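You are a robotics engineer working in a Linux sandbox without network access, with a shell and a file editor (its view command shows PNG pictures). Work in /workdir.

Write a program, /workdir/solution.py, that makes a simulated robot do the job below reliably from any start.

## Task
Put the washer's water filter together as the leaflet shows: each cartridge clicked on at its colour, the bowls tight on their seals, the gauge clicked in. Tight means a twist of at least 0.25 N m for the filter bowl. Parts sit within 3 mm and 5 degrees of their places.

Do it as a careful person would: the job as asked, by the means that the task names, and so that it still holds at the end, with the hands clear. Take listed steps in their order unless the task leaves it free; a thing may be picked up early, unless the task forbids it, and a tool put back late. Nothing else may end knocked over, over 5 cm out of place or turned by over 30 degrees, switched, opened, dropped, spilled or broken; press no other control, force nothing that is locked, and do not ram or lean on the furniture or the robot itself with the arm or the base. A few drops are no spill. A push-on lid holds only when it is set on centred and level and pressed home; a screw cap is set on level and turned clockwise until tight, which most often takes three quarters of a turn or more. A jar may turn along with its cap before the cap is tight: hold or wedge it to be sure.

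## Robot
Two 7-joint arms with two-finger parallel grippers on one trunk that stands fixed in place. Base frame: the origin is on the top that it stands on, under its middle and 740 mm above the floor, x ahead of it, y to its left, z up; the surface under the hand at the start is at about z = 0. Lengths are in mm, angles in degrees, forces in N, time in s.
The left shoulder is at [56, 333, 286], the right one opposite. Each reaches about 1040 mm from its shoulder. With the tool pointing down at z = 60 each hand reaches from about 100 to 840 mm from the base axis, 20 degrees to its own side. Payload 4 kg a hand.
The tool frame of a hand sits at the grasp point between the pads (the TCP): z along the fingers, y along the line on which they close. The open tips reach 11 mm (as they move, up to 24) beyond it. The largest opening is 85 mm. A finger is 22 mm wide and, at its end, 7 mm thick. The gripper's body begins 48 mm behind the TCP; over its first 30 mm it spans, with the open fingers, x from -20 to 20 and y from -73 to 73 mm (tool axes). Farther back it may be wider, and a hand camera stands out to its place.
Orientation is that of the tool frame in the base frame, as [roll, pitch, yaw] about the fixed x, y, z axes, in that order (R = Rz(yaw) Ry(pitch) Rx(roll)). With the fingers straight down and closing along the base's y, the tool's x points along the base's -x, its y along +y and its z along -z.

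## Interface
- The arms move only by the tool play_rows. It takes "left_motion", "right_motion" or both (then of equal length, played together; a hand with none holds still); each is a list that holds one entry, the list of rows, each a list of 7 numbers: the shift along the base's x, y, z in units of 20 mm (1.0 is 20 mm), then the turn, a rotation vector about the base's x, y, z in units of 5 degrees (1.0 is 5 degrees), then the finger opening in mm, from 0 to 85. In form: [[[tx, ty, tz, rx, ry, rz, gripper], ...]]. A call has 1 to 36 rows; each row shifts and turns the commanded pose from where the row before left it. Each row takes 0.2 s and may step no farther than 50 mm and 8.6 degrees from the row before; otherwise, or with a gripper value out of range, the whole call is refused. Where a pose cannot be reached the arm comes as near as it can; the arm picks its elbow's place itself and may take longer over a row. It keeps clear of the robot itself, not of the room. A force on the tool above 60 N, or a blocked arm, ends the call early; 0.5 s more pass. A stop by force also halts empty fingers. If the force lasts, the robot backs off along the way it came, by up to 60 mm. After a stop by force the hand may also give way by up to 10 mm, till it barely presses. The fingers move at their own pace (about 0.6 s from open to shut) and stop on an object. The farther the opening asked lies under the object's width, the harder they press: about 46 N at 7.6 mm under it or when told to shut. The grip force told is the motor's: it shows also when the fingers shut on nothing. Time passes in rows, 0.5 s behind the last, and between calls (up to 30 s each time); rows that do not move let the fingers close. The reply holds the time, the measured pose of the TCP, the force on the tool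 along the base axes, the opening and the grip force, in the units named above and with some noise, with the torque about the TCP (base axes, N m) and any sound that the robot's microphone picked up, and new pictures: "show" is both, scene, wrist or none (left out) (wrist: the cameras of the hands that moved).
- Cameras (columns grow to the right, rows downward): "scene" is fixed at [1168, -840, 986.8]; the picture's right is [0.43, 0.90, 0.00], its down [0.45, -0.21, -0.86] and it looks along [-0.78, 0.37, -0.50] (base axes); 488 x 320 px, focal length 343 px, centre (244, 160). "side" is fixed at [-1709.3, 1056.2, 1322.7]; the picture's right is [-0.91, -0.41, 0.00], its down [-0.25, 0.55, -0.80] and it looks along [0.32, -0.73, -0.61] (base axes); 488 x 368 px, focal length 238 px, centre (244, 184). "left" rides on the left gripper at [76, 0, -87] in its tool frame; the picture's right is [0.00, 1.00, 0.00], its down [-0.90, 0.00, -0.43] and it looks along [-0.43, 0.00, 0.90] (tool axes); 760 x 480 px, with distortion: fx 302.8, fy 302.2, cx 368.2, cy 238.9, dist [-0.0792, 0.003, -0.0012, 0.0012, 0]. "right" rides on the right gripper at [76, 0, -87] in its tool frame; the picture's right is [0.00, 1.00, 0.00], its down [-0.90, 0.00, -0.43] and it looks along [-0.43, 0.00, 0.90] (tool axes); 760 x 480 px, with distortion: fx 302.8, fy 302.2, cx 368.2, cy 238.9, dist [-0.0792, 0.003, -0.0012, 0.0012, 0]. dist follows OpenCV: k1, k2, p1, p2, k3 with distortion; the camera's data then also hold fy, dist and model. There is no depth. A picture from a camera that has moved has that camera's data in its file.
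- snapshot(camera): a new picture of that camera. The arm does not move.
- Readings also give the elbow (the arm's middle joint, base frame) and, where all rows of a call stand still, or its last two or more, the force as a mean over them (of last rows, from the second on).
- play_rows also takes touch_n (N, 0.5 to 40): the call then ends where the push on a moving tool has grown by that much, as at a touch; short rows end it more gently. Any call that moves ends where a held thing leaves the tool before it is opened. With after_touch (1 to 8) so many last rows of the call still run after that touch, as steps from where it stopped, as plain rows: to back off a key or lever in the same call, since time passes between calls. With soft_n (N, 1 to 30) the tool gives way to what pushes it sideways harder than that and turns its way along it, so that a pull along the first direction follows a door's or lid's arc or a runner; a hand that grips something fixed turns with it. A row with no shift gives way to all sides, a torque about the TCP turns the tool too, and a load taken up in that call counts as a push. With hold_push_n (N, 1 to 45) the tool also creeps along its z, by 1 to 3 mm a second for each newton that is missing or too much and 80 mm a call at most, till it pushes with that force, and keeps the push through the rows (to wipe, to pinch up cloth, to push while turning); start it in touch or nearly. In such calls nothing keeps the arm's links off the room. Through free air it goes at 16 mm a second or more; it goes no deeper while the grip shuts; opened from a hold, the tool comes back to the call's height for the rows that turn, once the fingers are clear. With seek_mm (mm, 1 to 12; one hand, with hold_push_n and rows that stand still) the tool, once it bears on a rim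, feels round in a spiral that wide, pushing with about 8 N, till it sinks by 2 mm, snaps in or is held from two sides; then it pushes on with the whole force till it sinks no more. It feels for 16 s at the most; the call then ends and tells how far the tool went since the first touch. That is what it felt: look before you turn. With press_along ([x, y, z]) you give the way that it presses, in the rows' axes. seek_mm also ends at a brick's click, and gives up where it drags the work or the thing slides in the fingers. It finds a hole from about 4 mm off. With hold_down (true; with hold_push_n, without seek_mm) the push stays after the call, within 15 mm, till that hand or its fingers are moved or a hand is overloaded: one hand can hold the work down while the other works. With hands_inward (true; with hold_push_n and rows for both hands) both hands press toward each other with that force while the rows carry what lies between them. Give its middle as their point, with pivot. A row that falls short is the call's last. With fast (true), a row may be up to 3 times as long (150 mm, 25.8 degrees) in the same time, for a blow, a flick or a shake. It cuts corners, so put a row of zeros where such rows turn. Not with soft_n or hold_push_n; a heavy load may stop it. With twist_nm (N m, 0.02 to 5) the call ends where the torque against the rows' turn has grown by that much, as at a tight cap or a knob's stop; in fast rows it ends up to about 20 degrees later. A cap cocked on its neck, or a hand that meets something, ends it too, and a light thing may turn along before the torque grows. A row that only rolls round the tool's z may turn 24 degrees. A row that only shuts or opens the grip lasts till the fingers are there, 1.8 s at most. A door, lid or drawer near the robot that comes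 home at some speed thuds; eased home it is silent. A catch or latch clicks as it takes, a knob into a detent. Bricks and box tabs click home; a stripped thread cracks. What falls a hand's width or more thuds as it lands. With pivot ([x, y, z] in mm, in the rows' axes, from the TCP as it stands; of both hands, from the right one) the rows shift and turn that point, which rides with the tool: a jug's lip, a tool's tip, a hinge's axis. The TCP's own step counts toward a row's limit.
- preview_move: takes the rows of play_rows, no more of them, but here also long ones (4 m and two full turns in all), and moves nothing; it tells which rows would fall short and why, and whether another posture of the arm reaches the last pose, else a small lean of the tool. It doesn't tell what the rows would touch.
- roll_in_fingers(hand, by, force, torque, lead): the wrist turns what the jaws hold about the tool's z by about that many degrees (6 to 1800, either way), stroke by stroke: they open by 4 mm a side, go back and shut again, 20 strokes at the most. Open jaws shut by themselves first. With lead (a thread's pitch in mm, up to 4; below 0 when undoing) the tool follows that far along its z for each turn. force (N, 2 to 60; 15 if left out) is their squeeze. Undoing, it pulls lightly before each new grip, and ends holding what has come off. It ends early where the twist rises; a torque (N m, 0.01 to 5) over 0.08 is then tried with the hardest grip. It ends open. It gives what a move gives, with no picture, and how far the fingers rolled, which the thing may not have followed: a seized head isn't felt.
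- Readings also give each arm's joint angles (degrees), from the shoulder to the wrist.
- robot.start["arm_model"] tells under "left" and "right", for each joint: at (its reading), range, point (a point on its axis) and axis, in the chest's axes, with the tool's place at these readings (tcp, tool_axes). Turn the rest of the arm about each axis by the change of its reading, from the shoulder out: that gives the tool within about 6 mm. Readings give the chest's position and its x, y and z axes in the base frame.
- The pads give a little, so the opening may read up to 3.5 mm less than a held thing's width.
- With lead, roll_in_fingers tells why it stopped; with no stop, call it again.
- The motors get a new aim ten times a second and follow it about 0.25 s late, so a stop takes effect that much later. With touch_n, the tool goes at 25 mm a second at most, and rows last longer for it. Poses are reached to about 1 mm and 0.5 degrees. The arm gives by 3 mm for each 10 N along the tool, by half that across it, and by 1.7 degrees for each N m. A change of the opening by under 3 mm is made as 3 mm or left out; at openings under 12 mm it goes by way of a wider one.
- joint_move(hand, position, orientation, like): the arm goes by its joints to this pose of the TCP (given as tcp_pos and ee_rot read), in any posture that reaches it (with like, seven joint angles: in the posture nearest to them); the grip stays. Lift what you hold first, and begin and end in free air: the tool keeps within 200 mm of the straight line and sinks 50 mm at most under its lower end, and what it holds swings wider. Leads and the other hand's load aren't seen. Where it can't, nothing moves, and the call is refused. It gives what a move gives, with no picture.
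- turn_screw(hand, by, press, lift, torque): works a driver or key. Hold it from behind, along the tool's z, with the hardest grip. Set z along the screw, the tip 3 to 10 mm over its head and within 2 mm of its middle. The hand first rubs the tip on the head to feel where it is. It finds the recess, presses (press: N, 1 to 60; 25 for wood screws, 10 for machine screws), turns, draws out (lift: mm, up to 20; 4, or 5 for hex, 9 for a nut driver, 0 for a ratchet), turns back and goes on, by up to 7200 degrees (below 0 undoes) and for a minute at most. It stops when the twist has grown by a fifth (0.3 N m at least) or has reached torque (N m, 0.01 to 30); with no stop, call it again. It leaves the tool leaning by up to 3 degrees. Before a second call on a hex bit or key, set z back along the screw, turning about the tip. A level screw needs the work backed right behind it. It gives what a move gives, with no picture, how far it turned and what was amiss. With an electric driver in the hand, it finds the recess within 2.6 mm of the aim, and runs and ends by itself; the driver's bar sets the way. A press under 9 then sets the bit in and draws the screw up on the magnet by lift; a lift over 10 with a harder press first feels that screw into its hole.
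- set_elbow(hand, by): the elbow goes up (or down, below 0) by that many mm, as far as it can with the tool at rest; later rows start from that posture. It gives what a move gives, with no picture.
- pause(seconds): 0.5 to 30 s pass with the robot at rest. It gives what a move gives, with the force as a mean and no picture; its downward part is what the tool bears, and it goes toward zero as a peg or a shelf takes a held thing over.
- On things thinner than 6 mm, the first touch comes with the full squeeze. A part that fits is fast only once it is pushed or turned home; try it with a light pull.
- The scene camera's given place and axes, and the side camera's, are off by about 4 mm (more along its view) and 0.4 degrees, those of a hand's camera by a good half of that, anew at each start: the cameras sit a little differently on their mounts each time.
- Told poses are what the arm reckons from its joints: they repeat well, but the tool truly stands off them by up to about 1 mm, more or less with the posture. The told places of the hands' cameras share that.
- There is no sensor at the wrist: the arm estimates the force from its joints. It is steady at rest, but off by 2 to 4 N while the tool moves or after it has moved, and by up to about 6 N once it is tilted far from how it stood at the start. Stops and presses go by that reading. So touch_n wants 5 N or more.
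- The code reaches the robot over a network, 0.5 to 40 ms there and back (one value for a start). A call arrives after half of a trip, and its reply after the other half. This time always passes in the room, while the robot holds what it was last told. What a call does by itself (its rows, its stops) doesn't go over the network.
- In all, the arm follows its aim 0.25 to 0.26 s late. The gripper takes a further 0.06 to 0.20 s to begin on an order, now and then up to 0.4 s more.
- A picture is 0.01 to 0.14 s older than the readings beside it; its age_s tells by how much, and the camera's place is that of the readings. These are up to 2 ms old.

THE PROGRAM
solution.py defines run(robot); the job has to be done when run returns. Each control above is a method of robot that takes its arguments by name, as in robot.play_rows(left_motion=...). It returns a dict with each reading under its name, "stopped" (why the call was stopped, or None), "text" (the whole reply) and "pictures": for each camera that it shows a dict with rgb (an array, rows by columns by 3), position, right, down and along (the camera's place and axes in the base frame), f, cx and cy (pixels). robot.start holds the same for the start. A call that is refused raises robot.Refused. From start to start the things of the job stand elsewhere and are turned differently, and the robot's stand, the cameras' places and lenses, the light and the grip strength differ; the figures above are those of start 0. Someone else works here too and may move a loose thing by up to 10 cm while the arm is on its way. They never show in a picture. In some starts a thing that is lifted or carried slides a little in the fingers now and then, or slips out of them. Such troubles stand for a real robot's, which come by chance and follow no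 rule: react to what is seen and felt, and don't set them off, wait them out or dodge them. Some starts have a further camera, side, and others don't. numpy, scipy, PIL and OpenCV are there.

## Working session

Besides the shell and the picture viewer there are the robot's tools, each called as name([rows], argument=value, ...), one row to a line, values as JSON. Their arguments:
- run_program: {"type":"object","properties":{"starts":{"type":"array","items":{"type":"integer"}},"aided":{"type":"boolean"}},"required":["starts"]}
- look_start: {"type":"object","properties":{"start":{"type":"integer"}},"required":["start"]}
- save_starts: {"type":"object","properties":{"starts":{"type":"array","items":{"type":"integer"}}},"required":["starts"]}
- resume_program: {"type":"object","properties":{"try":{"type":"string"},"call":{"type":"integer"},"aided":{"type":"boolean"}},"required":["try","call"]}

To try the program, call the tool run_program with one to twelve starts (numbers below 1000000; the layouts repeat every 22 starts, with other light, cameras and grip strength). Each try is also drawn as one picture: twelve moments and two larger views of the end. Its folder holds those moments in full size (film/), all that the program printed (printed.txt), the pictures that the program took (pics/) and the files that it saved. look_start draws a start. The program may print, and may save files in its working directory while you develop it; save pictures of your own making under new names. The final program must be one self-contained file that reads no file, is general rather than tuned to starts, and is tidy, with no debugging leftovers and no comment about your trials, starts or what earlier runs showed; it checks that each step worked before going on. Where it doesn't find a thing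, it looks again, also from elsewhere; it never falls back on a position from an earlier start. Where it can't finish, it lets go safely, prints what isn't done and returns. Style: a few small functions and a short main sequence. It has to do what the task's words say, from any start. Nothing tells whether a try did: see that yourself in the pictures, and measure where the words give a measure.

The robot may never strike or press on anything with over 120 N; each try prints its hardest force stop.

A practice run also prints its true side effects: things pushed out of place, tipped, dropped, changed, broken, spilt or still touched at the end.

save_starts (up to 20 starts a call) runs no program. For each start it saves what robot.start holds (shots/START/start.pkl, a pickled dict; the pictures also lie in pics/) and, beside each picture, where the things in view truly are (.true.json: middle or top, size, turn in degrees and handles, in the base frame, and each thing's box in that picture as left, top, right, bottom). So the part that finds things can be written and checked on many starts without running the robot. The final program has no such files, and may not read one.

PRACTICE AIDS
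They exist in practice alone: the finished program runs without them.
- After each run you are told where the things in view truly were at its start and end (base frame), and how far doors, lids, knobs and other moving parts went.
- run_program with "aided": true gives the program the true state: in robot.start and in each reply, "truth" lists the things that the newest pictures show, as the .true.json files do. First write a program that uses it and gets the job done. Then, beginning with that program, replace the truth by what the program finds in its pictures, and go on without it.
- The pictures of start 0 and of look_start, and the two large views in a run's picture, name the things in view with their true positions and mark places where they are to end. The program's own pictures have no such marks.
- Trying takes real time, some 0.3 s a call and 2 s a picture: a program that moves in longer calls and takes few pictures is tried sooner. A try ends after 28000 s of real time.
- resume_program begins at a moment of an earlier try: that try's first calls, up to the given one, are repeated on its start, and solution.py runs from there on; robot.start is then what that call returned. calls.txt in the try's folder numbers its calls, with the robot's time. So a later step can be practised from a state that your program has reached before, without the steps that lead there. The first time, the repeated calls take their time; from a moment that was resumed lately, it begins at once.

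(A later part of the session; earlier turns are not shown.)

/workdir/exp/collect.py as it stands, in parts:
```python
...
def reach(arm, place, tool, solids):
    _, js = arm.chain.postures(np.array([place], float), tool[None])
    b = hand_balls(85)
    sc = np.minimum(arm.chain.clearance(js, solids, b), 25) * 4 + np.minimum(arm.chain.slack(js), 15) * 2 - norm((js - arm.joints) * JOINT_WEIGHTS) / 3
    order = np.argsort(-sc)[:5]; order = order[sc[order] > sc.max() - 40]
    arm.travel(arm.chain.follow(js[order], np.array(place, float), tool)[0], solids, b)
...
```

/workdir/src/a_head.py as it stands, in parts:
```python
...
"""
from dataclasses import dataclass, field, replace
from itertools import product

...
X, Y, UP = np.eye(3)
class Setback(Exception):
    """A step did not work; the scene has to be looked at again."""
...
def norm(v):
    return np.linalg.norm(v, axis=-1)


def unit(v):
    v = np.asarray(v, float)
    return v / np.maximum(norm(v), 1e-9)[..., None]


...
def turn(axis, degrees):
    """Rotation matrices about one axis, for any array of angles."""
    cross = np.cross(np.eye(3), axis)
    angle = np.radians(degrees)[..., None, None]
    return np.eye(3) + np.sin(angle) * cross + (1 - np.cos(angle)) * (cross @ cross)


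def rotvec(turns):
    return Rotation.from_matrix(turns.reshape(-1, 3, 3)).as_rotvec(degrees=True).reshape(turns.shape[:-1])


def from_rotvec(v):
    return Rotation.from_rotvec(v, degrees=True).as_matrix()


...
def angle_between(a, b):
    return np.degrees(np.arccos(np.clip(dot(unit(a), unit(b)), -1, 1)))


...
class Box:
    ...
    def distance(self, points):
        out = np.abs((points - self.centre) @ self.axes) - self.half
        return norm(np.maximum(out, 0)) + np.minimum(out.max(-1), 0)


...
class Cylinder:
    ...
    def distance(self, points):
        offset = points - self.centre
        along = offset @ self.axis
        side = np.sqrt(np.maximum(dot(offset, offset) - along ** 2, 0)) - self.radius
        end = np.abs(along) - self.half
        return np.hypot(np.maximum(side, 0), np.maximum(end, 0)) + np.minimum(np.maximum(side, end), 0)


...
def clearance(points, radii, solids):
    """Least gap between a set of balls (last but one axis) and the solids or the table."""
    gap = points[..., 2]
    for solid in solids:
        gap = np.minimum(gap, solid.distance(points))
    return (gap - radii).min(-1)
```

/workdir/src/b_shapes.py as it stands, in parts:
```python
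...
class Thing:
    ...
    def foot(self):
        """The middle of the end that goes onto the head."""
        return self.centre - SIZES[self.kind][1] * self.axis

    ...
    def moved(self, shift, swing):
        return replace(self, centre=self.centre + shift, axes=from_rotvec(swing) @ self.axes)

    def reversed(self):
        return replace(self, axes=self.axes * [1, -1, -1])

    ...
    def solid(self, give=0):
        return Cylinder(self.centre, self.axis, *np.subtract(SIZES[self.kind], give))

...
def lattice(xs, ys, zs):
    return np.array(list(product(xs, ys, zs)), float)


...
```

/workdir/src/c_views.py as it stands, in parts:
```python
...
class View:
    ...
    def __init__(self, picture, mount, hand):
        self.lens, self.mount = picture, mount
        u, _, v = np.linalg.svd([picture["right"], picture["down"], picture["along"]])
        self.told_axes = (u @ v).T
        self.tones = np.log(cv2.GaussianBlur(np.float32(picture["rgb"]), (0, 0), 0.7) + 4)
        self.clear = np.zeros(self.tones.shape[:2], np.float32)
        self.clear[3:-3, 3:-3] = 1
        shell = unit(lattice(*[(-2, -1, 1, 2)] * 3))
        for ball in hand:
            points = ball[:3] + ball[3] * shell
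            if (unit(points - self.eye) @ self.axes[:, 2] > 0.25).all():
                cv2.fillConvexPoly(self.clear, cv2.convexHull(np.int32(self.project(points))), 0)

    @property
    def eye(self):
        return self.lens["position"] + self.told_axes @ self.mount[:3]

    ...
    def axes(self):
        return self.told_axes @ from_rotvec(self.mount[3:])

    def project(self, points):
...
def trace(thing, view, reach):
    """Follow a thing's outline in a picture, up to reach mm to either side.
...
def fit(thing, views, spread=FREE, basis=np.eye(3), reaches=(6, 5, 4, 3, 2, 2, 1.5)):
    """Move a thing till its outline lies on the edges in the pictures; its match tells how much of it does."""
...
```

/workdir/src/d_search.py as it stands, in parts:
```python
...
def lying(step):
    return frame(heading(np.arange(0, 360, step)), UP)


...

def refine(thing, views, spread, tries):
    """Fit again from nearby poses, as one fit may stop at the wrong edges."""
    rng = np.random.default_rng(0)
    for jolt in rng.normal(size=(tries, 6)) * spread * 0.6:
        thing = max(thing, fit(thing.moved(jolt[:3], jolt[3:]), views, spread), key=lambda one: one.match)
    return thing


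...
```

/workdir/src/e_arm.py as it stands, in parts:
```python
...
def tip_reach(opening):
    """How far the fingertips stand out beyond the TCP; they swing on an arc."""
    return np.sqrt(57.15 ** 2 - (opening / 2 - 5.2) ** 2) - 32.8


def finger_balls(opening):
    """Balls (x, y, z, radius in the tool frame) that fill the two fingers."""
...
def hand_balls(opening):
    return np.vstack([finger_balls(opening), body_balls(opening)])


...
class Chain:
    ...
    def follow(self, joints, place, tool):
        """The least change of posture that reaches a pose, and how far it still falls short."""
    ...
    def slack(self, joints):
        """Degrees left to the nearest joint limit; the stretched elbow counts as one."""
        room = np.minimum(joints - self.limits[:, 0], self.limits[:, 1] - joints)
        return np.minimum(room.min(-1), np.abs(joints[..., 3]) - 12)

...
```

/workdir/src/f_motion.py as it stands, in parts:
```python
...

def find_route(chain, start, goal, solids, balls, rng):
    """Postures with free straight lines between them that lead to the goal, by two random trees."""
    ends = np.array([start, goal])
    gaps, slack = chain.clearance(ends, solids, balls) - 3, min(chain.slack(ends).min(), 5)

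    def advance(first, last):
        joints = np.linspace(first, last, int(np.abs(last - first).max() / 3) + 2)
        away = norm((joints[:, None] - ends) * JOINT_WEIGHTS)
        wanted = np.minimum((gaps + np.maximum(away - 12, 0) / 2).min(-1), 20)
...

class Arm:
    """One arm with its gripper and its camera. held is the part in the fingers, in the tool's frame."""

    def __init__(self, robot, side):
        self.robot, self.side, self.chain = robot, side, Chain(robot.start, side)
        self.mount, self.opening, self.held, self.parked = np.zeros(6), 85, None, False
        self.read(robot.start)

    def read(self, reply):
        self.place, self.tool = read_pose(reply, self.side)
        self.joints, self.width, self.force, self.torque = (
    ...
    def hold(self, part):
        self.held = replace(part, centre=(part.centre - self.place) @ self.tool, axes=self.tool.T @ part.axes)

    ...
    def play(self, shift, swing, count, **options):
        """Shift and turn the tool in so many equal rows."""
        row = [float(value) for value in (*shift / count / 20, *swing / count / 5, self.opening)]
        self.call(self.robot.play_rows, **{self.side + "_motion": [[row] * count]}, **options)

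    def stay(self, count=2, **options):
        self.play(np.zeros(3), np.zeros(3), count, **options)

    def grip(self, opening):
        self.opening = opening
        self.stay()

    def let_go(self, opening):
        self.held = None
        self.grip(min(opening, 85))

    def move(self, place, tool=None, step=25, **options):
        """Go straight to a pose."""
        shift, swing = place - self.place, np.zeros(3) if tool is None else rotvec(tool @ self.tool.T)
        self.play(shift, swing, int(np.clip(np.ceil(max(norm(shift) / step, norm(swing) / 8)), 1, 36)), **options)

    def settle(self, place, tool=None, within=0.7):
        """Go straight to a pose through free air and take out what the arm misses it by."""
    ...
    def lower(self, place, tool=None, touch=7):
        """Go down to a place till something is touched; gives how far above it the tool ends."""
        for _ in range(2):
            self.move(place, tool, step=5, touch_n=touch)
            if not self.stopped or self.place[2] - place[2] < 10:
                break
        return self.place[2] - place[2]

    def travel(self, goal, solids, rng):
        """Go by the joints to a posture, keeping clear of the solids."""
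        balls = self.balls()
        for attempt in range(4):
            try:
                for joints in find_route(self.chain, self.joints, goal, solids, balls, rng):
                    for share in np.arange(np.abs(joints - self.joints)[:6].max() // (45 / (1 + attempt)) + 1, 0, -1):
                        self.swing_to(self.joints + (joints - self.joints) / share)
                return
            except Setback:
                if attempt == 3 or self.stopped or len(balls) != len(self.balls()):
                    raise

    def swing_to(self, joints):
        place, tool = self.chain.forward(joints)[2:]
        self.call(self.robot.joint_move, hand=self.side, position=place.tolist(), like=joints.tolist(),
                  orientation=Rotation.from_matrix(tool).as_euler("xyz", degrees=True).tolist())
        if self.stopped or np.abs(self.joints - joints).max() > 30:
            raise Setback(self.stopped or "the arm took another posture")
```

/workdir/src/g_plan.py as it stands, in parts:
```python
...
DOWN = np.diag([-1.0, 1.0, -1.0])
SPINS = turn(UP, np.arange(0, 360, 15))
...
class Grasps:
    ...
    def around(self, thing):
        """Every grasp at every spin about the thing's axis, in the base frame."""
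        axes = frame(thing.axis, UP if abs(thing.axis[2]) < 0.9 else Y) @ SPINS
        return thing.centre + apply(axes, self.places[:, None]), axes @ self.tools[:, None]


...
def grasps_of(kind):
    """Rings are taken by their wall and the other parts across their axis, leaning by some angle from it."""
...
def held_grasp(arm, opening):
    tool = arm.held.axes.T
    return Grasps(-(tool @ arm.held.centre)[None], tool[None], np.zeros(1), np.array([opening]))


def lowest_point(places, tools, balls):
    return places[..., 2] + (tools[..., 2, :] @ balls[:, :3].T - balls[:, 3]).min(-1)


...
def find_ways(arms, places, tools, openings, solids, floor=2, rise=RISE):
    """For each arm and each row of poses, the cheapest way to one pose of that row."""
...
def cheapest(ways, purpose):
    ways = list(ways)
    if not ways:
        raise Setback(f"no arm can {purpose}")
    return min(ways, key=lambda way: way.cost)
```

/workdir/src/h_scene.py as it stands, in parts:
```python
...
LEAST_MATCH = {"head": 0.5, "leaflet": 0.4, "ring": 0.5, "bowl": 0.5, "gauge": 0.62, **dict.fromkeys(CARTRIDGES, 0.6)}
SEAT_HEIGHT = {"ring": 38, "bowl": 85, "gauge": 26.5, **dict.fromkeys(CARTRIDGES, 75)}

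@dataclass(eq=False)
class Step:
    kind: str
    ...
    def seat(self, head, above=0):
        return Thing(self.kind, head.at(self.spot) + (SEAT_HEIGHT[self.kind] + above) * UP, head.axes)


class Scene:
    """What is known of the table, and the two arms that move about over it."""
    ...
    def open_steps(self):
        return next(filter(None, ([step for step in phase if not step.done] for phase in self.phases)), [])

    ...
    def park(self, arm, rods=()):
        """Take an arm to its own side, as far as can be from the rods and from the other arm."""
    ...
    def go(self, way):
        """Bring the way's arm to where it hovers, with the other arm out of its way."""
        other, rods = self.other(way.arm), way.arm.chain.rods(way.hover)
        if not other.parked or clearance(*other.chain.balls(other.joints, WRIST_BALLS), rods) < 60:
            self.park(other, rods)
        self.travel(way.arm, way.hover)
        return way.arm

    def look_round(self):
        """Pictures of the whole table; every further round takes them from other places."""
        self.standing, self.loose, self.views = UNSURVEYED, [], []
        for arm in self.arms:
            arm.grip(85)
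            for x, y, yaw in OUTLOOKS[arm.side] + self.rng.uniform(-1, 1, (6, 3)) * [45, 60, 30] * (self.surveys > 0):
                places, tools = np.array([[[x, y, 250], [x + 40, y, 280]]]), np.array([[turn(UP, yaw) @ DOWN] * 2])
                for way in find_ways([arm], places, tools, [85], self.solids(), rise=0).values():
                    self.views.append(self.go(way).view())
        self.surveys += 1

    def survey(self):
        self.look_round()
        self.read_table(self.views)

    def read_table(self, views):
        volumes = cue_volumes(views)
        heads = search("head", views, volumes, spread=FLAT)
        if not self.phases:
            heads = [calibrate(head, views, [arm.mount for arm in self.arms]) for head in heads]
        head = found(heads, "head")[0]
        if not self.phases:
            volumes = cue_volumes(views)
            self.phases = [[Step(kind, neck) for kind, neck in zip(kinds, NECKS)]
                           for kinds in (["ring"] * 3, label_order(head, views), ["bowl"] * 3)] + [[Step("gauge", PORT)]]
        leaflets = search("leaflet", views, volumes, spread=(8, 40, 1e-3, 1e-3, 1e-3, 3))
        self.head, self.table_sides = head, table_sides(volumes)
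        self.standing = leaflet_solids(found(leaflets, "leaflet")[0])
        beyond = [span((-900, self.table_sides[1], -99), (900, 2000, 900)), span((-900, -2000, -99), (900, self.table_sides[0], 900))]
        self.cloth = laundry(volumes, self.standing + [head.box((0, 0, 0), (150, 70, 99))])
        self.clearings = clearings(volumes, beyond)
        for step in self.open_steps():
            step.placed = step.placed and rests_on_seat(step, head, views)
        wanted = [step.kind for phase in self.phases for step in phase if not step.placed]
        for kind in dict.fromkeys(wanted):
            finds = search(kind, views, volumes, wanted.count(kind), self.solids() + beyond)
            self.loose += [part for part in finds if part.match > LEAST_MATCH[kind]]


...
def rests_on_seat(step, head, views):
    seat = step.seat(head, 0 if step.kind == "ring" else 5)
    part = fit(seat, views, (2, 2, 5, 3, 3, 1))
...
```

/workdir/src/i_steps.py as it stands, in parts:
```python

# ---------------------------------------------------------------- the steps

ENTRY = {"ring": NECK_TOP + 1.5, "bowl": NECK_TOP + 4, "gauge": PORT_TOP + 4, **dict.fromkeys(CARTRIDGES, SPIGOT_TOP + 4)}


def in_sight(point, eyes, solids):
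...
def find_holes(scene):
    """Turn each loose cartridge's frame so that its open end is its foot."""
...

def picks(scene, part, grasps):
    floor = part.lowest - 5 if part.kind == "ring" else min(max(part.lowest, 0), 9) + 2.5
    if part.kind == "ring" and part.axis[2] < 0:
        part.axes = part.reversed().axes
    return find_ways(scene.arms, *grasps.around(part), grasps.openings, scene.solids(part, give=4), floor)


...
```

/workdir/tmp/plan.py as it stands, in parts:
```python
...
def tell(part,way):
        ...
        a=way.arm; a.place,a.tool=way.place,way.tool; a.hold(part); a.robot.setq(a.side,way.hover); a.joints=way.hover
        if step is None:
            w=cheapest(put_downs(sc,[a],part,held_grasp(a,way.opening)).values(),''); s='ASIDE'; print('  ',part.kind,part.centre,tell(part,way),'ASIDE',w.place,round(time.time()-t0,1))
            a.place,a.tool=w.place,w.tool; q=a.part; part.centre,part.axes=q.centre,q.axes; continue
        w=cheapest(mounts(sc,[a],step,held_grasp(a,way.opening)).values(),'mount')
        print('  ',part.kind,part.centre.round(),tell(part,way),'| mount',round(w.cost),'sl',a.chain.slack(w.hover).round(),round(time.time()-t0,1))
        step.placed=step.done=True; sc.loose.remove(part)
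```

```bash
cd /workdir
python3 - <<'E'
p='/workdir/src/i_steps.py'; s=open(p).read()
s=s[:s.index('def picks(')]
s=s.replace('# ---------------------------------------------------------------- the steps','# ---------------------------------------------------------------- what to take next, and how')
s+='''def picks(scene, part, pose, grasps):
    """Ways to take a part that lies in the given pose."""
    floor = pose.lowest - 5 if part.kind == "ring" else np.clip(pose.lowest, 0, 9) + 2.5
    return find_ways(scene.arms, *grasps.around(pose), grasps.openings, scene.solids(part, give=4), floor)


def entry_pose(scene, step):
    return step.seat(scene.head, ENTRY[step.kind] + SIZES[step.kind][1] - SEAT_HEIGHT[step.kind])


def mounts(scene, arms, step, grasps):
    """Ways to set a part on its seat."""
    places, tools = grasps.around(entry_pose(scene, step))
    return find_ways(arms, places - SINK[step.kind] * UP, tools, grasps.openings, scene.solids(give=4))


def put_downs(scene, arms, part, pose, grasps):
    return find_ways(arms, *grasps.around(pose), grasps.openings, scene.solids(part), -5 if part.kind == "ring" else 0)


def resting_poses(scene, part):
    """Poses in which a part could be put down on bare table, the roomiest first."""
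    radius, half = SIZES[part.kind]
    spots = scene.clearings
    room = np.min([solid.distance(spots + 20 * UP) for solid in scene.solids(part)], 0)
    merit = np.minimum(room, 110) - np.abs(spots[:, 0] - 350) / 5 - np.abs(spots[:, 1]) / 15 + scene.rng.normal(size=len(spots)) * 8
    for spot in spots[[i for i in np.argsort(-merit) if room[i] > 55][:8]]:
        yield Thing(part.kind, spot + half * UP, np.eye(3))
        if part.kind != "ring":
            yield from (Thing(part.kind, spot + radius * UP, axes) for axes in lying(90))


def cheapest_pair(scene, first, second, grasps):
    """The cost of the best grasp that serves at both places, and its way at the first; setbacks vary the choice."""
    doubt = 4 * (scene.surveys - 1)
    pairs = [(way.cost + second[key].cost + grasps.costs[key[1]] + doubt * scene.rng.random(), way)
             for key, way in first.items() if key in second]
    return min(pairs, key=lambda pair: pair[0], default=(np.inf, None))


def choose(scene):
    """The part to take next, the way to it, and its step, or else a pose from which it can be taken for that."""
    choices = []
    for step in {step.kind: step for step in reversed(scene.open_steps())}.values():
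        grasps = grasps_of(step.kind)
        onto = mounts(scene, scene.arms, step, grasps)
        for part in (part for part in scene.loose if part.kind == step.kind):
            ways = picks(scene, part, part, grasps)
            known = part.directed or part.kind not in CARTRIDGES
            choices.append((*cheapest_pair(scene, ways, onto if known else {}, grasps), part, step, ways, onto, grasps))
    if not choices:
        raise Setback(f"the {scene.open_steps()[0].kind} was not found")
    _, way, part, step, *_ = min(choices, key=lambda choice: choice[0])
    if way:
        return part, way, step
    for _, _, part, _, ways, onto, grasps in choices:
        for pose in resting_poses(scene, part) if ways else ():
            _, way = cheapest_pair(scene, ways, put_downs(scene, scene.arms, part, pose, grasps), grasps)
            if way and cheapest_pair(scene, picks(scene, part, pose, grasps), onto, grasps)[0] < 60:
                return part, way, pose
    raise Setback(f"no arm can take the {part.kind}")
'''
s=s.replace('''SPIGOT_TOP + 4)}
''','''SPIGOT_TOP + 4)}
SINK = {"ring": -12, "bowl": 8, "gauge": 14, **dict.fromkeys(CARTRIDGES, 24)}
''')
open(p,'w').write(s)

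p='/workdir/src/h_scene.py'; s=open(p).read()
s=s.replace('''        self.travel(way.arm, way.hover)
        return way.arm
''','''        if way.opening != way.arm.opening and not way.arm.held:
            way.arm.grip(way.opening)
        self.travel(way.arm, way.hover)
        return way.arm

    def measure_head(self, views, held=None):
        """Follow the head, which is loose and may have shifted, in the parts of the pictures that show it."""
        covers = [step.seat(self.head, 4) for phase in self.phases[1:] for step in phase if step.placed]
        balls = [ball for thing in covers + ([held] if held and held.kind != "ring" else []) for ball in thing.balls()]
        views = [view.without(balls) for view in views]
        head = fit(self.head, views, (3, 3, 1e-3, 1e-3, 1e-3, 1), reaches=(4, 3, 2, 2, 1.5))
        if head.match > 0.55:
            self.head = head
        elif head.match < 0.3 and sum(len(trace(head, view, 2)[0]) for view in views) > 70:
            raise Setback("the head is not where it was")
''')
s=s.replace('''        for arm in self.arms:
            arm.grip(85)
''','''        for arm in self.arms:
''')
s=s.replace('''            self.loose += [part for part in finds if part.match > LEAST_MATCH[kind]]''','''            self.loose += [part.reversed() if kind == "ring" and part.axis[2] < 0 else part
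                           for part in finds if part.match > LEAST_MATCH[kind]]''')
open(p,'w').write(s)

p='/workdir/src/c_views.py'; s=open(p).read()
s=s.replace('''        shell = unit(lattice(*[(-2, -1, 1, 2)] * 3))
        for ball in hand:
            points = ball[:3] + ball[3] * shell
            if (unit(points - self.eye) @ self.axes[:, 2] > 0.25).all():
                cv2.fillConvexPoly(self.clear, cv2.convexHull(np.int32(self.project(points))), 0)
''','''        self.clear = self.without(hand).clear

    def without(self, balls):
        """The same view with all that these balls hide left out."""
        view, shell = copy(self), unit(lattice(*[(-2, -1, 1, 2)] * 3))
        view.clear = self.clear.copy()
        for ball in balls:
            points = ball[:3] + ball[3] * shell
            if (unit(points - self.eye) @ self.axes[:, 2] > 0.25).all():
                cv2.fillConvexPoly(view.clear, cv2.convexHull(np.int32(self.project(points))), 0)
        return view
''')
open(p,'w').write(s)
p='/workdir/src/a_head.py'; s=open(p).read()
s=s.replace('from dataclasses import dataclass, field, replace','from copy import copy\nfrom dataclasses import dataclass, replace')
open(p,'w').write(s)
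p='/workdir/src/f_motion.py'; s=open(p).read()
s=s.replace('''        self.read(robot.start)

    def read''','''        self.read(robot.start)
        self.free_height = self.place[2]

    def read''')
s=s.replace('''    def travel(self, goal''','''    def rise(self):
        """Go straight back up to where the last travel ended."""
        if self.place[2] < self.free_height - 5:
            self.settle(np.r_[self.place[:2], self.free_height], within=6)

    def travel(self, goal''')
s=s.replace('''        if self.stopped or np.abs(self.joints - joints)''','''        self.free_height = self.place[2]
        if self.stopped or np.abs(self.joints - joints)''')
open(p,'w').write(s)
E
cat > src/j_main.py <<'E'


# ---------------------------------------------------------------- handling the parts

def pick_up(scene, part, way):
    arm, seen, views = scene.go(way), part, []
    place, tool = (way.place - part.centre) @ part.axes, part.axes.T @ way.tool
    for height in (60, 50):
        views.append(arm.view())
        seen = fit(seen, views[-1:], (5, 5, 0.3, 0.5, 0.5, 6 * (abs(part.axis[2]) < 0.9) + 0.1))
        if seen.match < 0.35 or norm(seen.centre - part.centre) > 12:
            raise Setback(f"the {part.kind} is not where it was")
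        arm.settle(seen.at(place) + height * UP, seen.axes @ tool, within=1)
    short = arm.lower(seen.at(place), touch=5 if part.kind == "ring" else 7)
    if short > (3.5 if part.kind == "ring" else 10):
        raise Setback(f"something is in the way to the {part.kind}")
    if arm.stopped:
        arm.move(arm.place + 0.8 * UP)
    arm.grip(0)
    width = 6 if part.kind == "ring" else 2 * SIZES[part.kind][way.opening == 85]
    if abs(arm.width - width) > 3.8:
        raise Setback(f"the fingers missed the {part.kind}")
    arm.hold(seen)
    scene.loose.remove(part)
    arm.rise()
    measure_held(arm, arm.view())


def measure_held(arm, view):
    """The part may have slid in the fingers, though hardly along the line on which they close."""
    spread = (3, 2, 3, 6, 6, 6) if arm.held.kind == "ring" else (4, 0.6, 4, 0.5, 6, 0.5)
    part = fit(arm.part, [view], spread, arm.tool)
    if part.match < 0.6:
        part = refine(part, [view], 2 * np.array(spread), 12, arm.tool)
    if part.match > 0.4:
        arm.hold(part)


def lined_up(scene, arm, step):
    """The tool's pose that holds the part upright just above its seat."""
    axis = arm.part.axis
    tool = from_rotvec(unit(np.cross(axis, UP)) * angle_between(axis, UP)) @ arm.tool
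    place = entry_pose(scene, step).centre - tool @ arm.held.centre
    if step.kind == "ring":
        place[2] += max(ENTRY["ring"] - lowest_point(place, tool, finger_balls(14)), 0)
    return place, tool


def set_on(scene, arm, step):
    opening = 14 if step.kind == "ring" else arm.width + 10
    scene.go(cheapest(mounts(scene, [arm], step, held_grasp(arm, opening)).values(), f"bring the {step.kind} to the head"))
    for height in (15, 0):
        view = arm.view()
        measure_held(arm, view)
        scene.measure_head([view], arm.part)
        place, tool = lined_up(scene, arm, step)
        arm.settle(np.r_[place[:2], max(arm.place[2], place[2] + height)], tool)
        if arm.lower(place + height * UP) > 6:
            raise Setback(f"something is in the way of the {step.kind}")
    if step.kind != "ring":
        arm.stay(3, hold_push_n=PUSH[step.kind], seek_mm=5, press_along=[0, 0, -1])
        if arm.part.foot[2] > ENTRY[step.kind] - SINK[step.kind] / 2 + 1:
            raise Setback(f"the {step.kind} did not go on")
    arm.let_go(opening)
    step.placed = True
    arm.rise()


def put_down(scene, arm, poses):
    """Put the held part down in the first of the poses that the arm can reach."""
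    opening = min(arm.width + 10, 85)
    for pose in poses:
        for way in put_downs(scene, [arm], arm.held, pose, held_grasp(arm, opening)).values():
            scene.go(way)
            arm.settle(way.place + 40 * UP, way.tool, within=3)
            set_down(scene, arm, way.place - 4 * UP)
            return
    raise Setback(f"there is no room to put the {arm.held.kind} down")


def set_down(scene, arm, place):
    arm.lower(place)
    scene.loose.append(arm.part)
    arm.let_go(arm.width + 10)
    arm.rise()


def ways_onto(scene, step, height, opening):
    """Ways to bring a hand straight down over a seat, one for each turn of the wrist."""
    places = np.tile(scene.head.at(step.spot) + height * UP, (len(SPINS), 1, 1))
    return find_ways(scene.arms, places, (SPINS @ DOWN)[:, None], [opening] * len(SPINS), scene.solids(step, give=4))


def centre_over(scene, arm, step, height):
    view = arm.view()
    scene.measure_head([view])
    if not rests_on_seat(step, scene.head, [view]):
        raise Setback(f"the {step.kind} is not on its seat")
    return scene.head.at(step.spot) + height * UP


def press_home(scene, step):
    """Push a cartridge or the gauge down with the shut fingertips till it clicks."""
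    height = SEAT_HEIGHT[step.kind] + SIZES[step.kind][1] + tip_reach(0)
    way = cheapest(ways_onto(scene, step, height, 0).values(), f"press the {step.kind}")
    arm = scene.go(way)
    place = centre_over(scene, arm, step, height)
    arm.settle(place + 30 * UP, way.tool, within=1)
    arm.lower(place)
    arm.stay(8, hold_push_n=45)
    if arm.place[2] > height + 2.5:
        arm.move(arm.place - 4 * UP, step=0.5)
    home = abs(arm.place[2] - height) < 2.5
    arm.rise()
    if not home:
        raise Setback(f"the {step.kind} did not click home")


def free_roll(scene, step, way, sign):
    """How far the tool can roll from a way's pose, anticlockwise (1) or clockwise (-1) as seen from above."""
    arm, solids = way.arm, [solid for solid in scene.solids(step, give=4) if solid is not way.arm.chain.column]
    joints = arm.chain.follow(way.hover, way.place, way.tool)[0]
    for angle in range(0, 135, 15):
        joints, miss = arm.chain.follow(joints, way.place, turn(UP, sign * (angle + 15)) @ way.tool)
        if miss > 1 or arm.chain.slack(joints) < 12 or arm.chain.clearance(joints, solids, hand_balls(way.opening)) < 4:
            return angle
    return 135


def screw_tight(scene, step):
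    """Turn a bowl clockwise, stroke by stroke, with a grip that slips before the thread comes to harm."""
    height = SEAT_HEIGHT["bowl"] + SIZES["bowl"][1] + 5
    ways = sorted(ways_onto(scene, step, height, 66).values(), key=lambda way: way.cost + abs(way.hover[6]) / 8)[:8]
    rolls = {way: (free_roll(scene, step, way, 1), free_roll(scene, step, way, -1)) for way in ways}
    for way in ways:
        way.cost -= sum(rolls[way]) / 4
    way = cheapest(ways, "turn the bowl")
    arm, back, stroke = scene.go(way), rolls[way][0], sum(rolls[way])
    place, squeeze = centre_over(scene, arm, step, height), 3.5
    arm.settle(place + 40 * UP, way.tool, within=1)
    if arm.lower(place) > 5:
        raise Setback("something is in the way to the bowl")
    start = turn(UP, back) @ way.tool
    for _ in range(1700 // max(stroke, 60) + 3):
        arm.roll(back, 22)
        arm.settle(place, start)
        arm.grip(2 * SIZES["bowl"][0] - squeeze)
        arm.roll(-stroke, 12, hold_push_n=8, twist_nm=0.35)
        held_up, twist = arm.stopped or arm.place[2] > place[2] - stroke / 360, twist_at_rest(arm)
        if twist > 0.38:
            break
        squeeze += 1.5 * bool(held_up)
        place[2] = max(min(arm.place[2], place[2]), height - 9)
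        back = (rotvec(start @ arm.tool.T)[2] + 20) % 360 - 20
    arm.rise()
    bowl = fit(step.seat(scene.head, 2), [arm.view()], (2, 2, 5, 3, 3, 1))
    if twist <= 0.38 or bowl.centre[2] > SEAT_HEIGHT["bowl"] + 4:
        raise Setback("the bowl did not come tight")


def twist_at_rest(arm):
    """Turn on by a little, let go, and give the twist that the bowl stood."""
    arm.roll(-5, 1.7)
    arm.stay()
    loaded = arm.torque[2]
    arm.grip(66)
    arm.stay()
    return loaded - arm.torque[2]


def check_ring(scene, arm, step):
    view = arm.view()
    scene.measure_head([view])
    if not rests_on_seat(step, scene.head, [view]):
        raise Setback("the ring did not drop onto its seat")


# ---------------------------------------------------------------- the job

def fit_next_part(scene):
    step = next((step for step in scene.open_steps() if step.placed), None)
    if step is None:
        if scene.open_steps()[0].kind in CARTRIDGES:
            find_holes(scene)
        part, way, step = choose(scene)
        pick_up(scene, part, way)
        if isinstance(step, Thing):
            return put_down(scene, way.arm, chain([step], resting_poses(scene, part)))
        set_on(scene, way.arm, step)
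        if step.kind == "ring":
            check_ring(scene, way.arm, step)
    if step.kind != "ring":
        (screw_tight if step.kind == "bowl" else press_home)(scene, step)
    step.done = True


def clear_hands(scene):
    """After a setback: let go of what is fixed, go up, and put down what is still held."""
    for arm in scene.arms:
        if not arm.held and arm.opening < arm.width + 1 < 80:
            arm.let_go(arm.width + 10)
        arm.rise()
        if arm.held:
            put_down(scene, arm, resting_poses(scene, arm.held))


def withdraw(scene):
    for arm in scene.arms:
        with suppress(Setback):
            clear_hands(scene)
        with suppress(Setback):
            if arm.held:
                set_down(scene, arm, arm.place - arm.part.lowest * UP)
            if not arm.parked:
                scene.park(arm)


def run(robot):
    scene = Scene(robot)
    for _ in range(12):
        try:
            clear_hands(scene)
            scene.survey()
            while scene.open_steps():
                fit_next_part(scene)
            break
        except Setback as setback:
            print("Setback:", setback)
    withdraw(scene)
    missing = [step.kind for phase in scene.phases for step in phase if not step.done] if scene.phases else ["everything"]
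    print("Not done: " + ", ".join(missing) if missing else "The filter is assembled.")
E
python3 - <<'E'
def sub(p,a,b):
    s=open(p).read(); assert a in s,(p,a); open(p,'w').write(s.replace(a,b))
sub('/workdir/src/a_head.py','from copy import copy','from contextlib import suppress\nfrom copy import copy')
sub('/workdir/src/a_head.py','from itertools import product','from itertools import chain, product')
sub('/workdir/src/f_motion.py','''    def grip(self, opening):''','''    def roll(self, angle, step, **options):
        """Turn the upright tool about its own axis."""
        self.play(np.zeros(3), angle * UP, int(abs(angle) / step) + 1, **options)

    def grip(self, opening):''')
sub('/workdir/src/f_motion.py','def find_route(chain,','def find_route(limb,')
s=open('/workdir/src/f_motion.py').read(); a=s.index('def find_route'); b=s.index('class Arm')
open('/workdir/src/f_motion.py','w').write(s[:a]+s[a:b].replace('chain.','limb.')+s[b:])
sub('/workdir/src/g_plan.py','@dataclass\nclass Way','@dataclass(eq=False)\nclass Way')
sub('/workdir/src/i_steps.py','''dict.fromkeys(CARTRIDGES, 24)}
''','''dict.fromkeys(CARTRIDGES, 24)}
PUSH = {"bowl": 10, "gauge": 20, **dict.fromkeys(CARTRIDGES, 25)}
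''')
sub('/workdir/src/d_search.py','''def refine(thing, views, spread, tries):''','''def refine(thing, views, spread, tries, basis=np.eye(3)):''')
sub('/workdir/src/d_search.py','''        thing = max(thing, fit(thing.moved(jolt[:3], jolt[3:]), views, spread), key=lambda one: one.match)''','''        other = fit(thing.moved(basis @ jolt[:3], basis @ jolt[3:]), views, spread, basis)
        thing = max(thing, other, key=lambda one: one.match)''')
sub('/workdir/tmp/plan.py','''        if step is None:
            w=cheapest(put_downs(sc,[a],part,held_grasp(a,way.opening)).values(),'')''','''        if isinstance(step,Thing):
            w=cheapest(put_downs(sc,[a],part,step,held_grasp(a,way.opening)).values(),'')''')
sub('/workdir/tmp/plan.py',"""        print('  ',part.kind,part.centre.round(),tell(part,way),'| mount',round(w.cost),'sl',a.chain.slack(w.hover).round(),round(time.time()-t0,1))""","""        print('  ',part.kind[:4],part.centre.round().astype(int),tell(part,way),'| m',round(w.cost),'sl',int(a.chain.slack(w.hover)),end=';' if part.kind=='ring' else '\\n',flush=True)""")
E
cat > exp/dev.py <<'E'


import sys as _sys, time as _time
np.set_printoptions(precision=1, suppress=True, linewidth=220)
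_NAME = {'ring': 'seal ring', 'bowl': 'filter bowl', 'gauge': 'pressure gauge', 'head': 'filter head', 'leaflet': 'filter leaflet'}
_S = {'t': 0, 'truth': [], 'n': 0}
class _Spy:
    def __init__(s, r): s.r, s.start, s.Refused = r, r.start, r.Refused
    def _log(s, tag, side, f, k):
        _S['n'] += 1
        try: r = f(**k)
        except s.r.Refused as e:
            print(f"  #{_S['n']} {tag} {side} REFUSED {e}"); raise
        if r.get('truth'): _S['truth'] = r['truth']
        if tag == 'snap': print(f"  #{_S['n']} snap {side}"); return r
        _S['t'] = r['time_s']
        extra = [l[:150] for l in r['text'].split('\n') if not l.startswith(('left_', 'right_', 'chest', 'time_s', 'truth', 'stopped')) and 'joints allow' not in l and l.strip()]
        g = lambda n: r[side + '_' + n]
        print(f"  #{_S['n']} {tag} {side[0]} t{r['time_s']:.0f} p{g('tcp_pos')} F{g('contact_force')} Tz{g('ft_torque')[2]} w{g('width')}/{g('gripper_force')}",
              ('q%s dq%d' % (np.round(g('joint angles')).astype(int).tolist(), np.abs(np.subtract(g('joint angles'), k['like'])).max())) if 'like' in k else '',
              (r['stopped'] or '').split('hand):')[-1][:60], *extra)
        return r
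    def play_rows(s, **k):
        side = 'left' if 'left_motion' in k else 'right'; rows = k[side + '_motion'][0]; d = np.sum(rows, 0)
        return s._log(f"rows{np.round(d[:3] * 20, 1).tolist()}r{norm(d[3:6] * 5):.0f}o{rows[0][6]:.0f}" + ''.join(f" {a[:4]}{b}" for a, b in k.items() if 'motion' not in a and a != 'press_along'), side, s.r.play_rows, k)
    def joint_move(s, **k): return s._log('jm', k['hand'], s.r.joint_move, k)
    def snapshot(s, **k): return s._log('snap', k['camera'], s.r.snapshot, k)
def _err(t):
    c = t.at(np.array({'leaflet': [99.5, 0, 133], 'head': [0, -29.5, 30]}.get(t.kind, [0, 0, 0.])))
    ts = [u for u in _S['truth'] if u['name'] == _NAME.get(t.kind, t.kind + ' cartridge')]
    s = f"{t.kind} m{t.match:.2f} at{c} tilt{angle_between(t.axis, UP):.1f}"
    if ts:
        u = min(ts, key=lambda u: norm(c - u['centre'])); s += f" err{c - u['centre']} truetilt{u.get('tilt')}"
    return s
def _wrap(name, after=None):
    f = globals()[name]
    def g(*a, **k):
        if after is None: print(f"== {name} t{_S['t']:.0f}", *[x.kind for x in a if isinstance(x, (Thing, Step))], *[f"{x.arm.side} cost{x.cost:.0f} open{x.opening} tilt{angle_between(x.tool[:, 2], -UP):.0f} place{x.place}" for x in a if isinstance(x, Way)])
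        r = f(*a, **k)
        if after: after(r, *a)
        return r
    globals()[name] = g
for _n in ('pick_up', 'set_on', 'put_down', 'press_home', 'screw_tight', 'look_at_ends', 'clear_hands', 'withdraw'): _wrap(_n)
def _fit(r, *a):
    who = _sys._getframe(2).f_code.co_name
    if who in ('pick_up', 'measure_head', 'rests_on_seat', 'screw_tight'): print('   >', who, _err(r), 'moved', r.centre - a[0].centre)
_wrap('fit', _fit)
_wrap('measure_held', lambda r, arm, v: print('   > held', _err(arm.part), 'in tool', arm.held.centre, np.round(arm.held.axis, 2).tolist()))
_wrap('twist_at_rest', lambda r, *a: print('   > twist %.2f' % r, [(u['centre'], u['yaw']) for u in _S['truth'] if u['name'] in ('filter bowl', 'filter head') and norm(np.subtract(u['centre'], a[0].place)) < 140]))
_wrap('hole_vote', lambda r, *a: print('   > vote', a[1].kind, '%.2f' % r))
_read = Scene.read_table
def _read_table(self, views):
    t0 = _time.time()
    try: _read(self, views)
    finally: print('== survey %.0fs' % (_time.time() - t0), self.table_sides, *['\n   > ' + _err(t) for t in [self.head] * bool(self.head) + self.loose])
Scene.read_table = _read_table
_run = run
def run(robot):
    try: _run(_Spy(robot))
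    finally: print('END t', _S['t'])
E
cat > dev.sh <<'E'
#!/bin/sh
cat src/*.py exp/dev.py > solution.py && python3 -c "import solution"
E
chmod +x dev.sh && ./dev.sh && (timeout 560 python3 tmp/plan.py 51234 > tmp/p1.txt 2>&1 & timeout 560 python3 tmp/plan.py 6789 > tmp/p2.txt 2>&1; wait); grep -hv '^vote' tmp/p1.txt tmp/p2.txt | sed 's/  ring \[[^]]*\]//g; s/ o16//g'
```

```text
runs/013_start10/survey.pkl 10 130
  r th0- d22 c3 sl50 | m 15 sl 34;  r th0- d22 c1 sl42 | m 15 sl 37;  r th0- d22 c2 sl25 | m 16 sl 42;   carb [357 314  47] r th15+ d21 o46 c3 sl28 | m 5 sl 40
   resi [394 136  16] l th65+ d17 o46 c11 sl40 | m 13 sl 24
   sediment [435.2 231.6  16. ] r th90- d3 o85 c16 sl50 ASIDE [340.  422.5  18.6] 3.2
   sedi [340 424  16] l th45+ d30 o46 c10 sl16 | m 11 sl 23
   bowl [ 231 -382   53] l th15- d21 o68 c7 sl28 | m 7 sl 26
   bowl [ 321 -354   34] r th30+ d19 o68 c12 sl36 | m 8 sl 35
   bowl [ 437 -277   26] r th80+ d1 o68 c10 sl28 | m 16 sl 36
   gaug [ 181 -246   25] l th15+ d27 o52 c4 sl33 | m 7 sl 33
runs/012_start1/survey.pkl 10 120
  l th0+ d22 c7 sl29 | m 13 sl 33;  l th0- d22 c10 sl19 | m 14 sl 33;  r th0- d22 c4 sl43 | m 16 sl 34;   resi [328  64  46] l th0+ d22 o46 c3 sl25 | m 3 sl 32
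   carb [391 214  15] r th45+ d30 o46 c7 sl47 | m 8 sl 21
   sedi [304 126  24] r th55+ d27 o46 c13 sl12 | m 19 sl 16
   bowl [ 190 -471   33] r th45+ d16 o68 c10 sl26 | m 10 sl 26
   bowl [ 428 -352   29] l th45+ d30 o68 c15 sl48 | m 8 sl 49
   bowl [ 405 -489   32] r th80+ d15 o68 c7 sl29 | m 17 sl 23
   gaug [ 196 -356   16] l th15+ d27 o52 c5 sl33 | m 8 sl 24
runs/012_start2/survey.pkl 10 154
  r th0- d22 c3 sl52 | m 13 sl 46;  r th0+ d22 c1 sl47 | m 15 sl 39;  r th0- d22 c1 sl35 | m 16 sl 35;   resi [357 176  23] r th65+ d23 o46 c5 sl20 | m 11 sl 35
   carbon [442.2 250.5  15.4] r th90+ d3 o85 c7 sl17 ASIDE [340.  454.4  18.5] 6.1
   carb [340 456  16] l th55+ d27 o46 c10 sl15 | m 11 sl 18
   sediment [454.  203.5  16.3] r th90- d3 o85 c4 sl35 ASIDE [372.   72.4  19. ] 4.2
   sedi [372  72  16] r th65+ d17 o46 c5 sl35 | m 20 sl 9
   bowl [ 342 -411   34] r th45+ d23 o68 c19 sl13 | m 10 sl 46
   bowl [ 378 -329   37] l th65+ d16 o68 c14 sl24 | m 26 sl 45
   bowl [ 207.8 -394.7   33.7] r th130- d19 o68 c9 sl31 ASIDE [355.   77.4  36.3] 3.9
   bowl [372  72  27] r th65+ d3 o68 c8 sl36 | m 10 sl 39
   gaug [ 222 -287   25] l th15+ d27 o52 c3 sl29 | m 8 sl 26
runs/012_start5/survey.pkl 10 163
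  r th0- d22 c3 sl50 | m 15 sl 30;  r th0+ d22 c2 sl44 | m 15 sl 35;  r th0- d22 c2 sl26 | m 15 sl 43;   sedi [332 244  47] r th0- d22 o46 c1 sl37 | m 7 sl 29
   resi [367 172  24] r th55+ d27 o46 c7 sl42 | m 7 sl 34
   carb [349 333  23] l th30+ d33 o46 c18 sl38 | m 11 sl 48
   bowl [ 364 -274   36] r th45+ d23 o68 c17 sl11 | m 10 sl 21
   bowl [ 342 -376   35] r th45+ d23 o68 c9 sl21 | m 9 sl 38
   SETBACK no arm can take the bowl
runs/012_start9/survey.pkl 10 134
  l th0- d22 c8 sl26 | m 13 sl 35;  r th0- d22 c4 sl36 | m 18 sl 26;  r th0+ d22 c1 sl33 | m 17 sl 31;   sedi [395 114  21] l th65+ d17 o46 c7 sl27 | m 10 sl 43
   carb [394 237  16] l th55+ d27 o46 c10 sl25 | m 8 sl 48
   resi [310  50  24] r th55+ d27 o46 c9 sl37 | m 9 sl 31
   bowl [ 216 -511   32] r th30+ d19 o68 c12 sl25 | m 7 sl 34
   bowl [ 373 -514   35] l th45+ d16 o68 c13 sl30 | m 9 sl 45
   bowl [ 307 -357   33] r th45+ d16 o68 c12 sl39 | m 8 sl 36
   gaug [ 216 -358   15] l th0+ d27 o52 c3 sl25 | m 11 sl 35
runs/013_start22/survey.pkl 10 148
  r th0- d22 c3 sl50 | m 15 sl 36;  r th0- d22 c1 sl43 | m 17 sl 29;  r th0+ d22 c2 sl57 | m 18 sl 25;   resi [342 123  46] r th15+ d21 o46 c3 sl32 | m 6 sl 35
   sedi [377 187  25] r th55+ d27 o46 c8 sl33 | m 8 sl 43
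   carb [394 332  17] l th65+ d23 o46 c6 sl24 | m 10 sl 49
   bowl [ 300 -307   36] l th65+ d16 o68 c8 sl47 | m 12 sl 31
   bowl [ 316 -428   33] r th55+ d20 o68 c9 sl24 | m 11 sl 35
   bowl [ 228 -399   33] r th30+ d19 o68 c16 sl15 | m 9 sl 37
   gaug [ 210 -285   24] l th0+ d28 o52 c3 sl29 | m 13 sl 39
runs/013_start26/survey.pkl 9 136
  r th0+ d22 c2 sl57 | m 13 sl 44;  r th0+ d22 c2 sl44 | m 14 sl 47;  r th0+ d22 c2 sl27 | m 15 sl 48;   resi [313 177  24] l th55+ d27 o46 c7 sl31 | m 8 sl 40
   carb [396 315  24] r th55+ d19 o46 c11 sl15 | m 12 sl 24
   sediment [468.9 192.7  16.1] r th90+ d3 o85 c5 sl42 ASIDE [340.  422.7  18.7] 3.7
   sedi [340 424  16] l th45+ d30 o46 c10 sl16 | m 9 sl 34
   bowl [ 204 -359   34] r th30+ d19 o68 c13 sl22 | m 8 sl 32
   bowl [ 375 -237   34] l th80+ d11 o68 c7 sl25 | m 28 sl 20
   SETBACK the bowl was not found
runs/013_start30/survey.pkl 10 166
  r th0+ d22 c2 sl52 | m 13 sl 47;  r th0- d22 c2 sl38 | m 14 sl 53;  r th8- d26 c3 sl24 | m 12 sl 40;   carb [363 401  23] l th55+ d27 o46 c7 sl26 | m 9 sl 23
   sedi [326 279  24] l th45+ d30 o46 c13 sl11 | m 10 sl 25
   resi [402 230  16] r th65+ d23 o46 c20 sl58 | m 10 sl 27
   bowl [ 240 -315   53] r th30+ d19 o68 c8 sl23 | m 6 sl 43
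   bowl [ 312 -215   36] r th45+ d23 o68 c11 sl21 | m 9 sl 44
   bowl [ 398 -275   30] r th65+ d17 o68 c11 sl26 | m 13 sl 31
   gaug [ 169 -216   18] l th65- d18 o52 c61 sl31 | m 23 sl 6
runs/013_start6/survey.pkl 10 154
  l th0+ d22 c11 sl21 | m 14 sl 32;  r th0+ d22 c3 sl50 | m 19 sl 25;  r th0+ d22 c1 sl43 | m 15 sl 38;   resi [347  94  24] r th55+ d27 o46 c6 sl45 | m 8 sl 29
   carb [360 284  24] l th65+ d23 o46 c6 sl27 | m 10 sl 29
   sedi [432 148  17] r th80- d15 o46 c22 sl28 | m 14 sl 32
   bowl [ 331 -376   34] r th65+ d9 o68 c8 sl30 | m 11 sl 25
   bowl [ 247 -382   34] r th30+ d19 o68 c13 sl20 | m 10 sl 31
   bowl [ 434 -315   26] r th30+ d26 o68 c23 sl8 | m 9 sl 27
   gaug [ 253 -279   25] l th15+ d27 o52 c6 sl39 | m 6 sl 37
```

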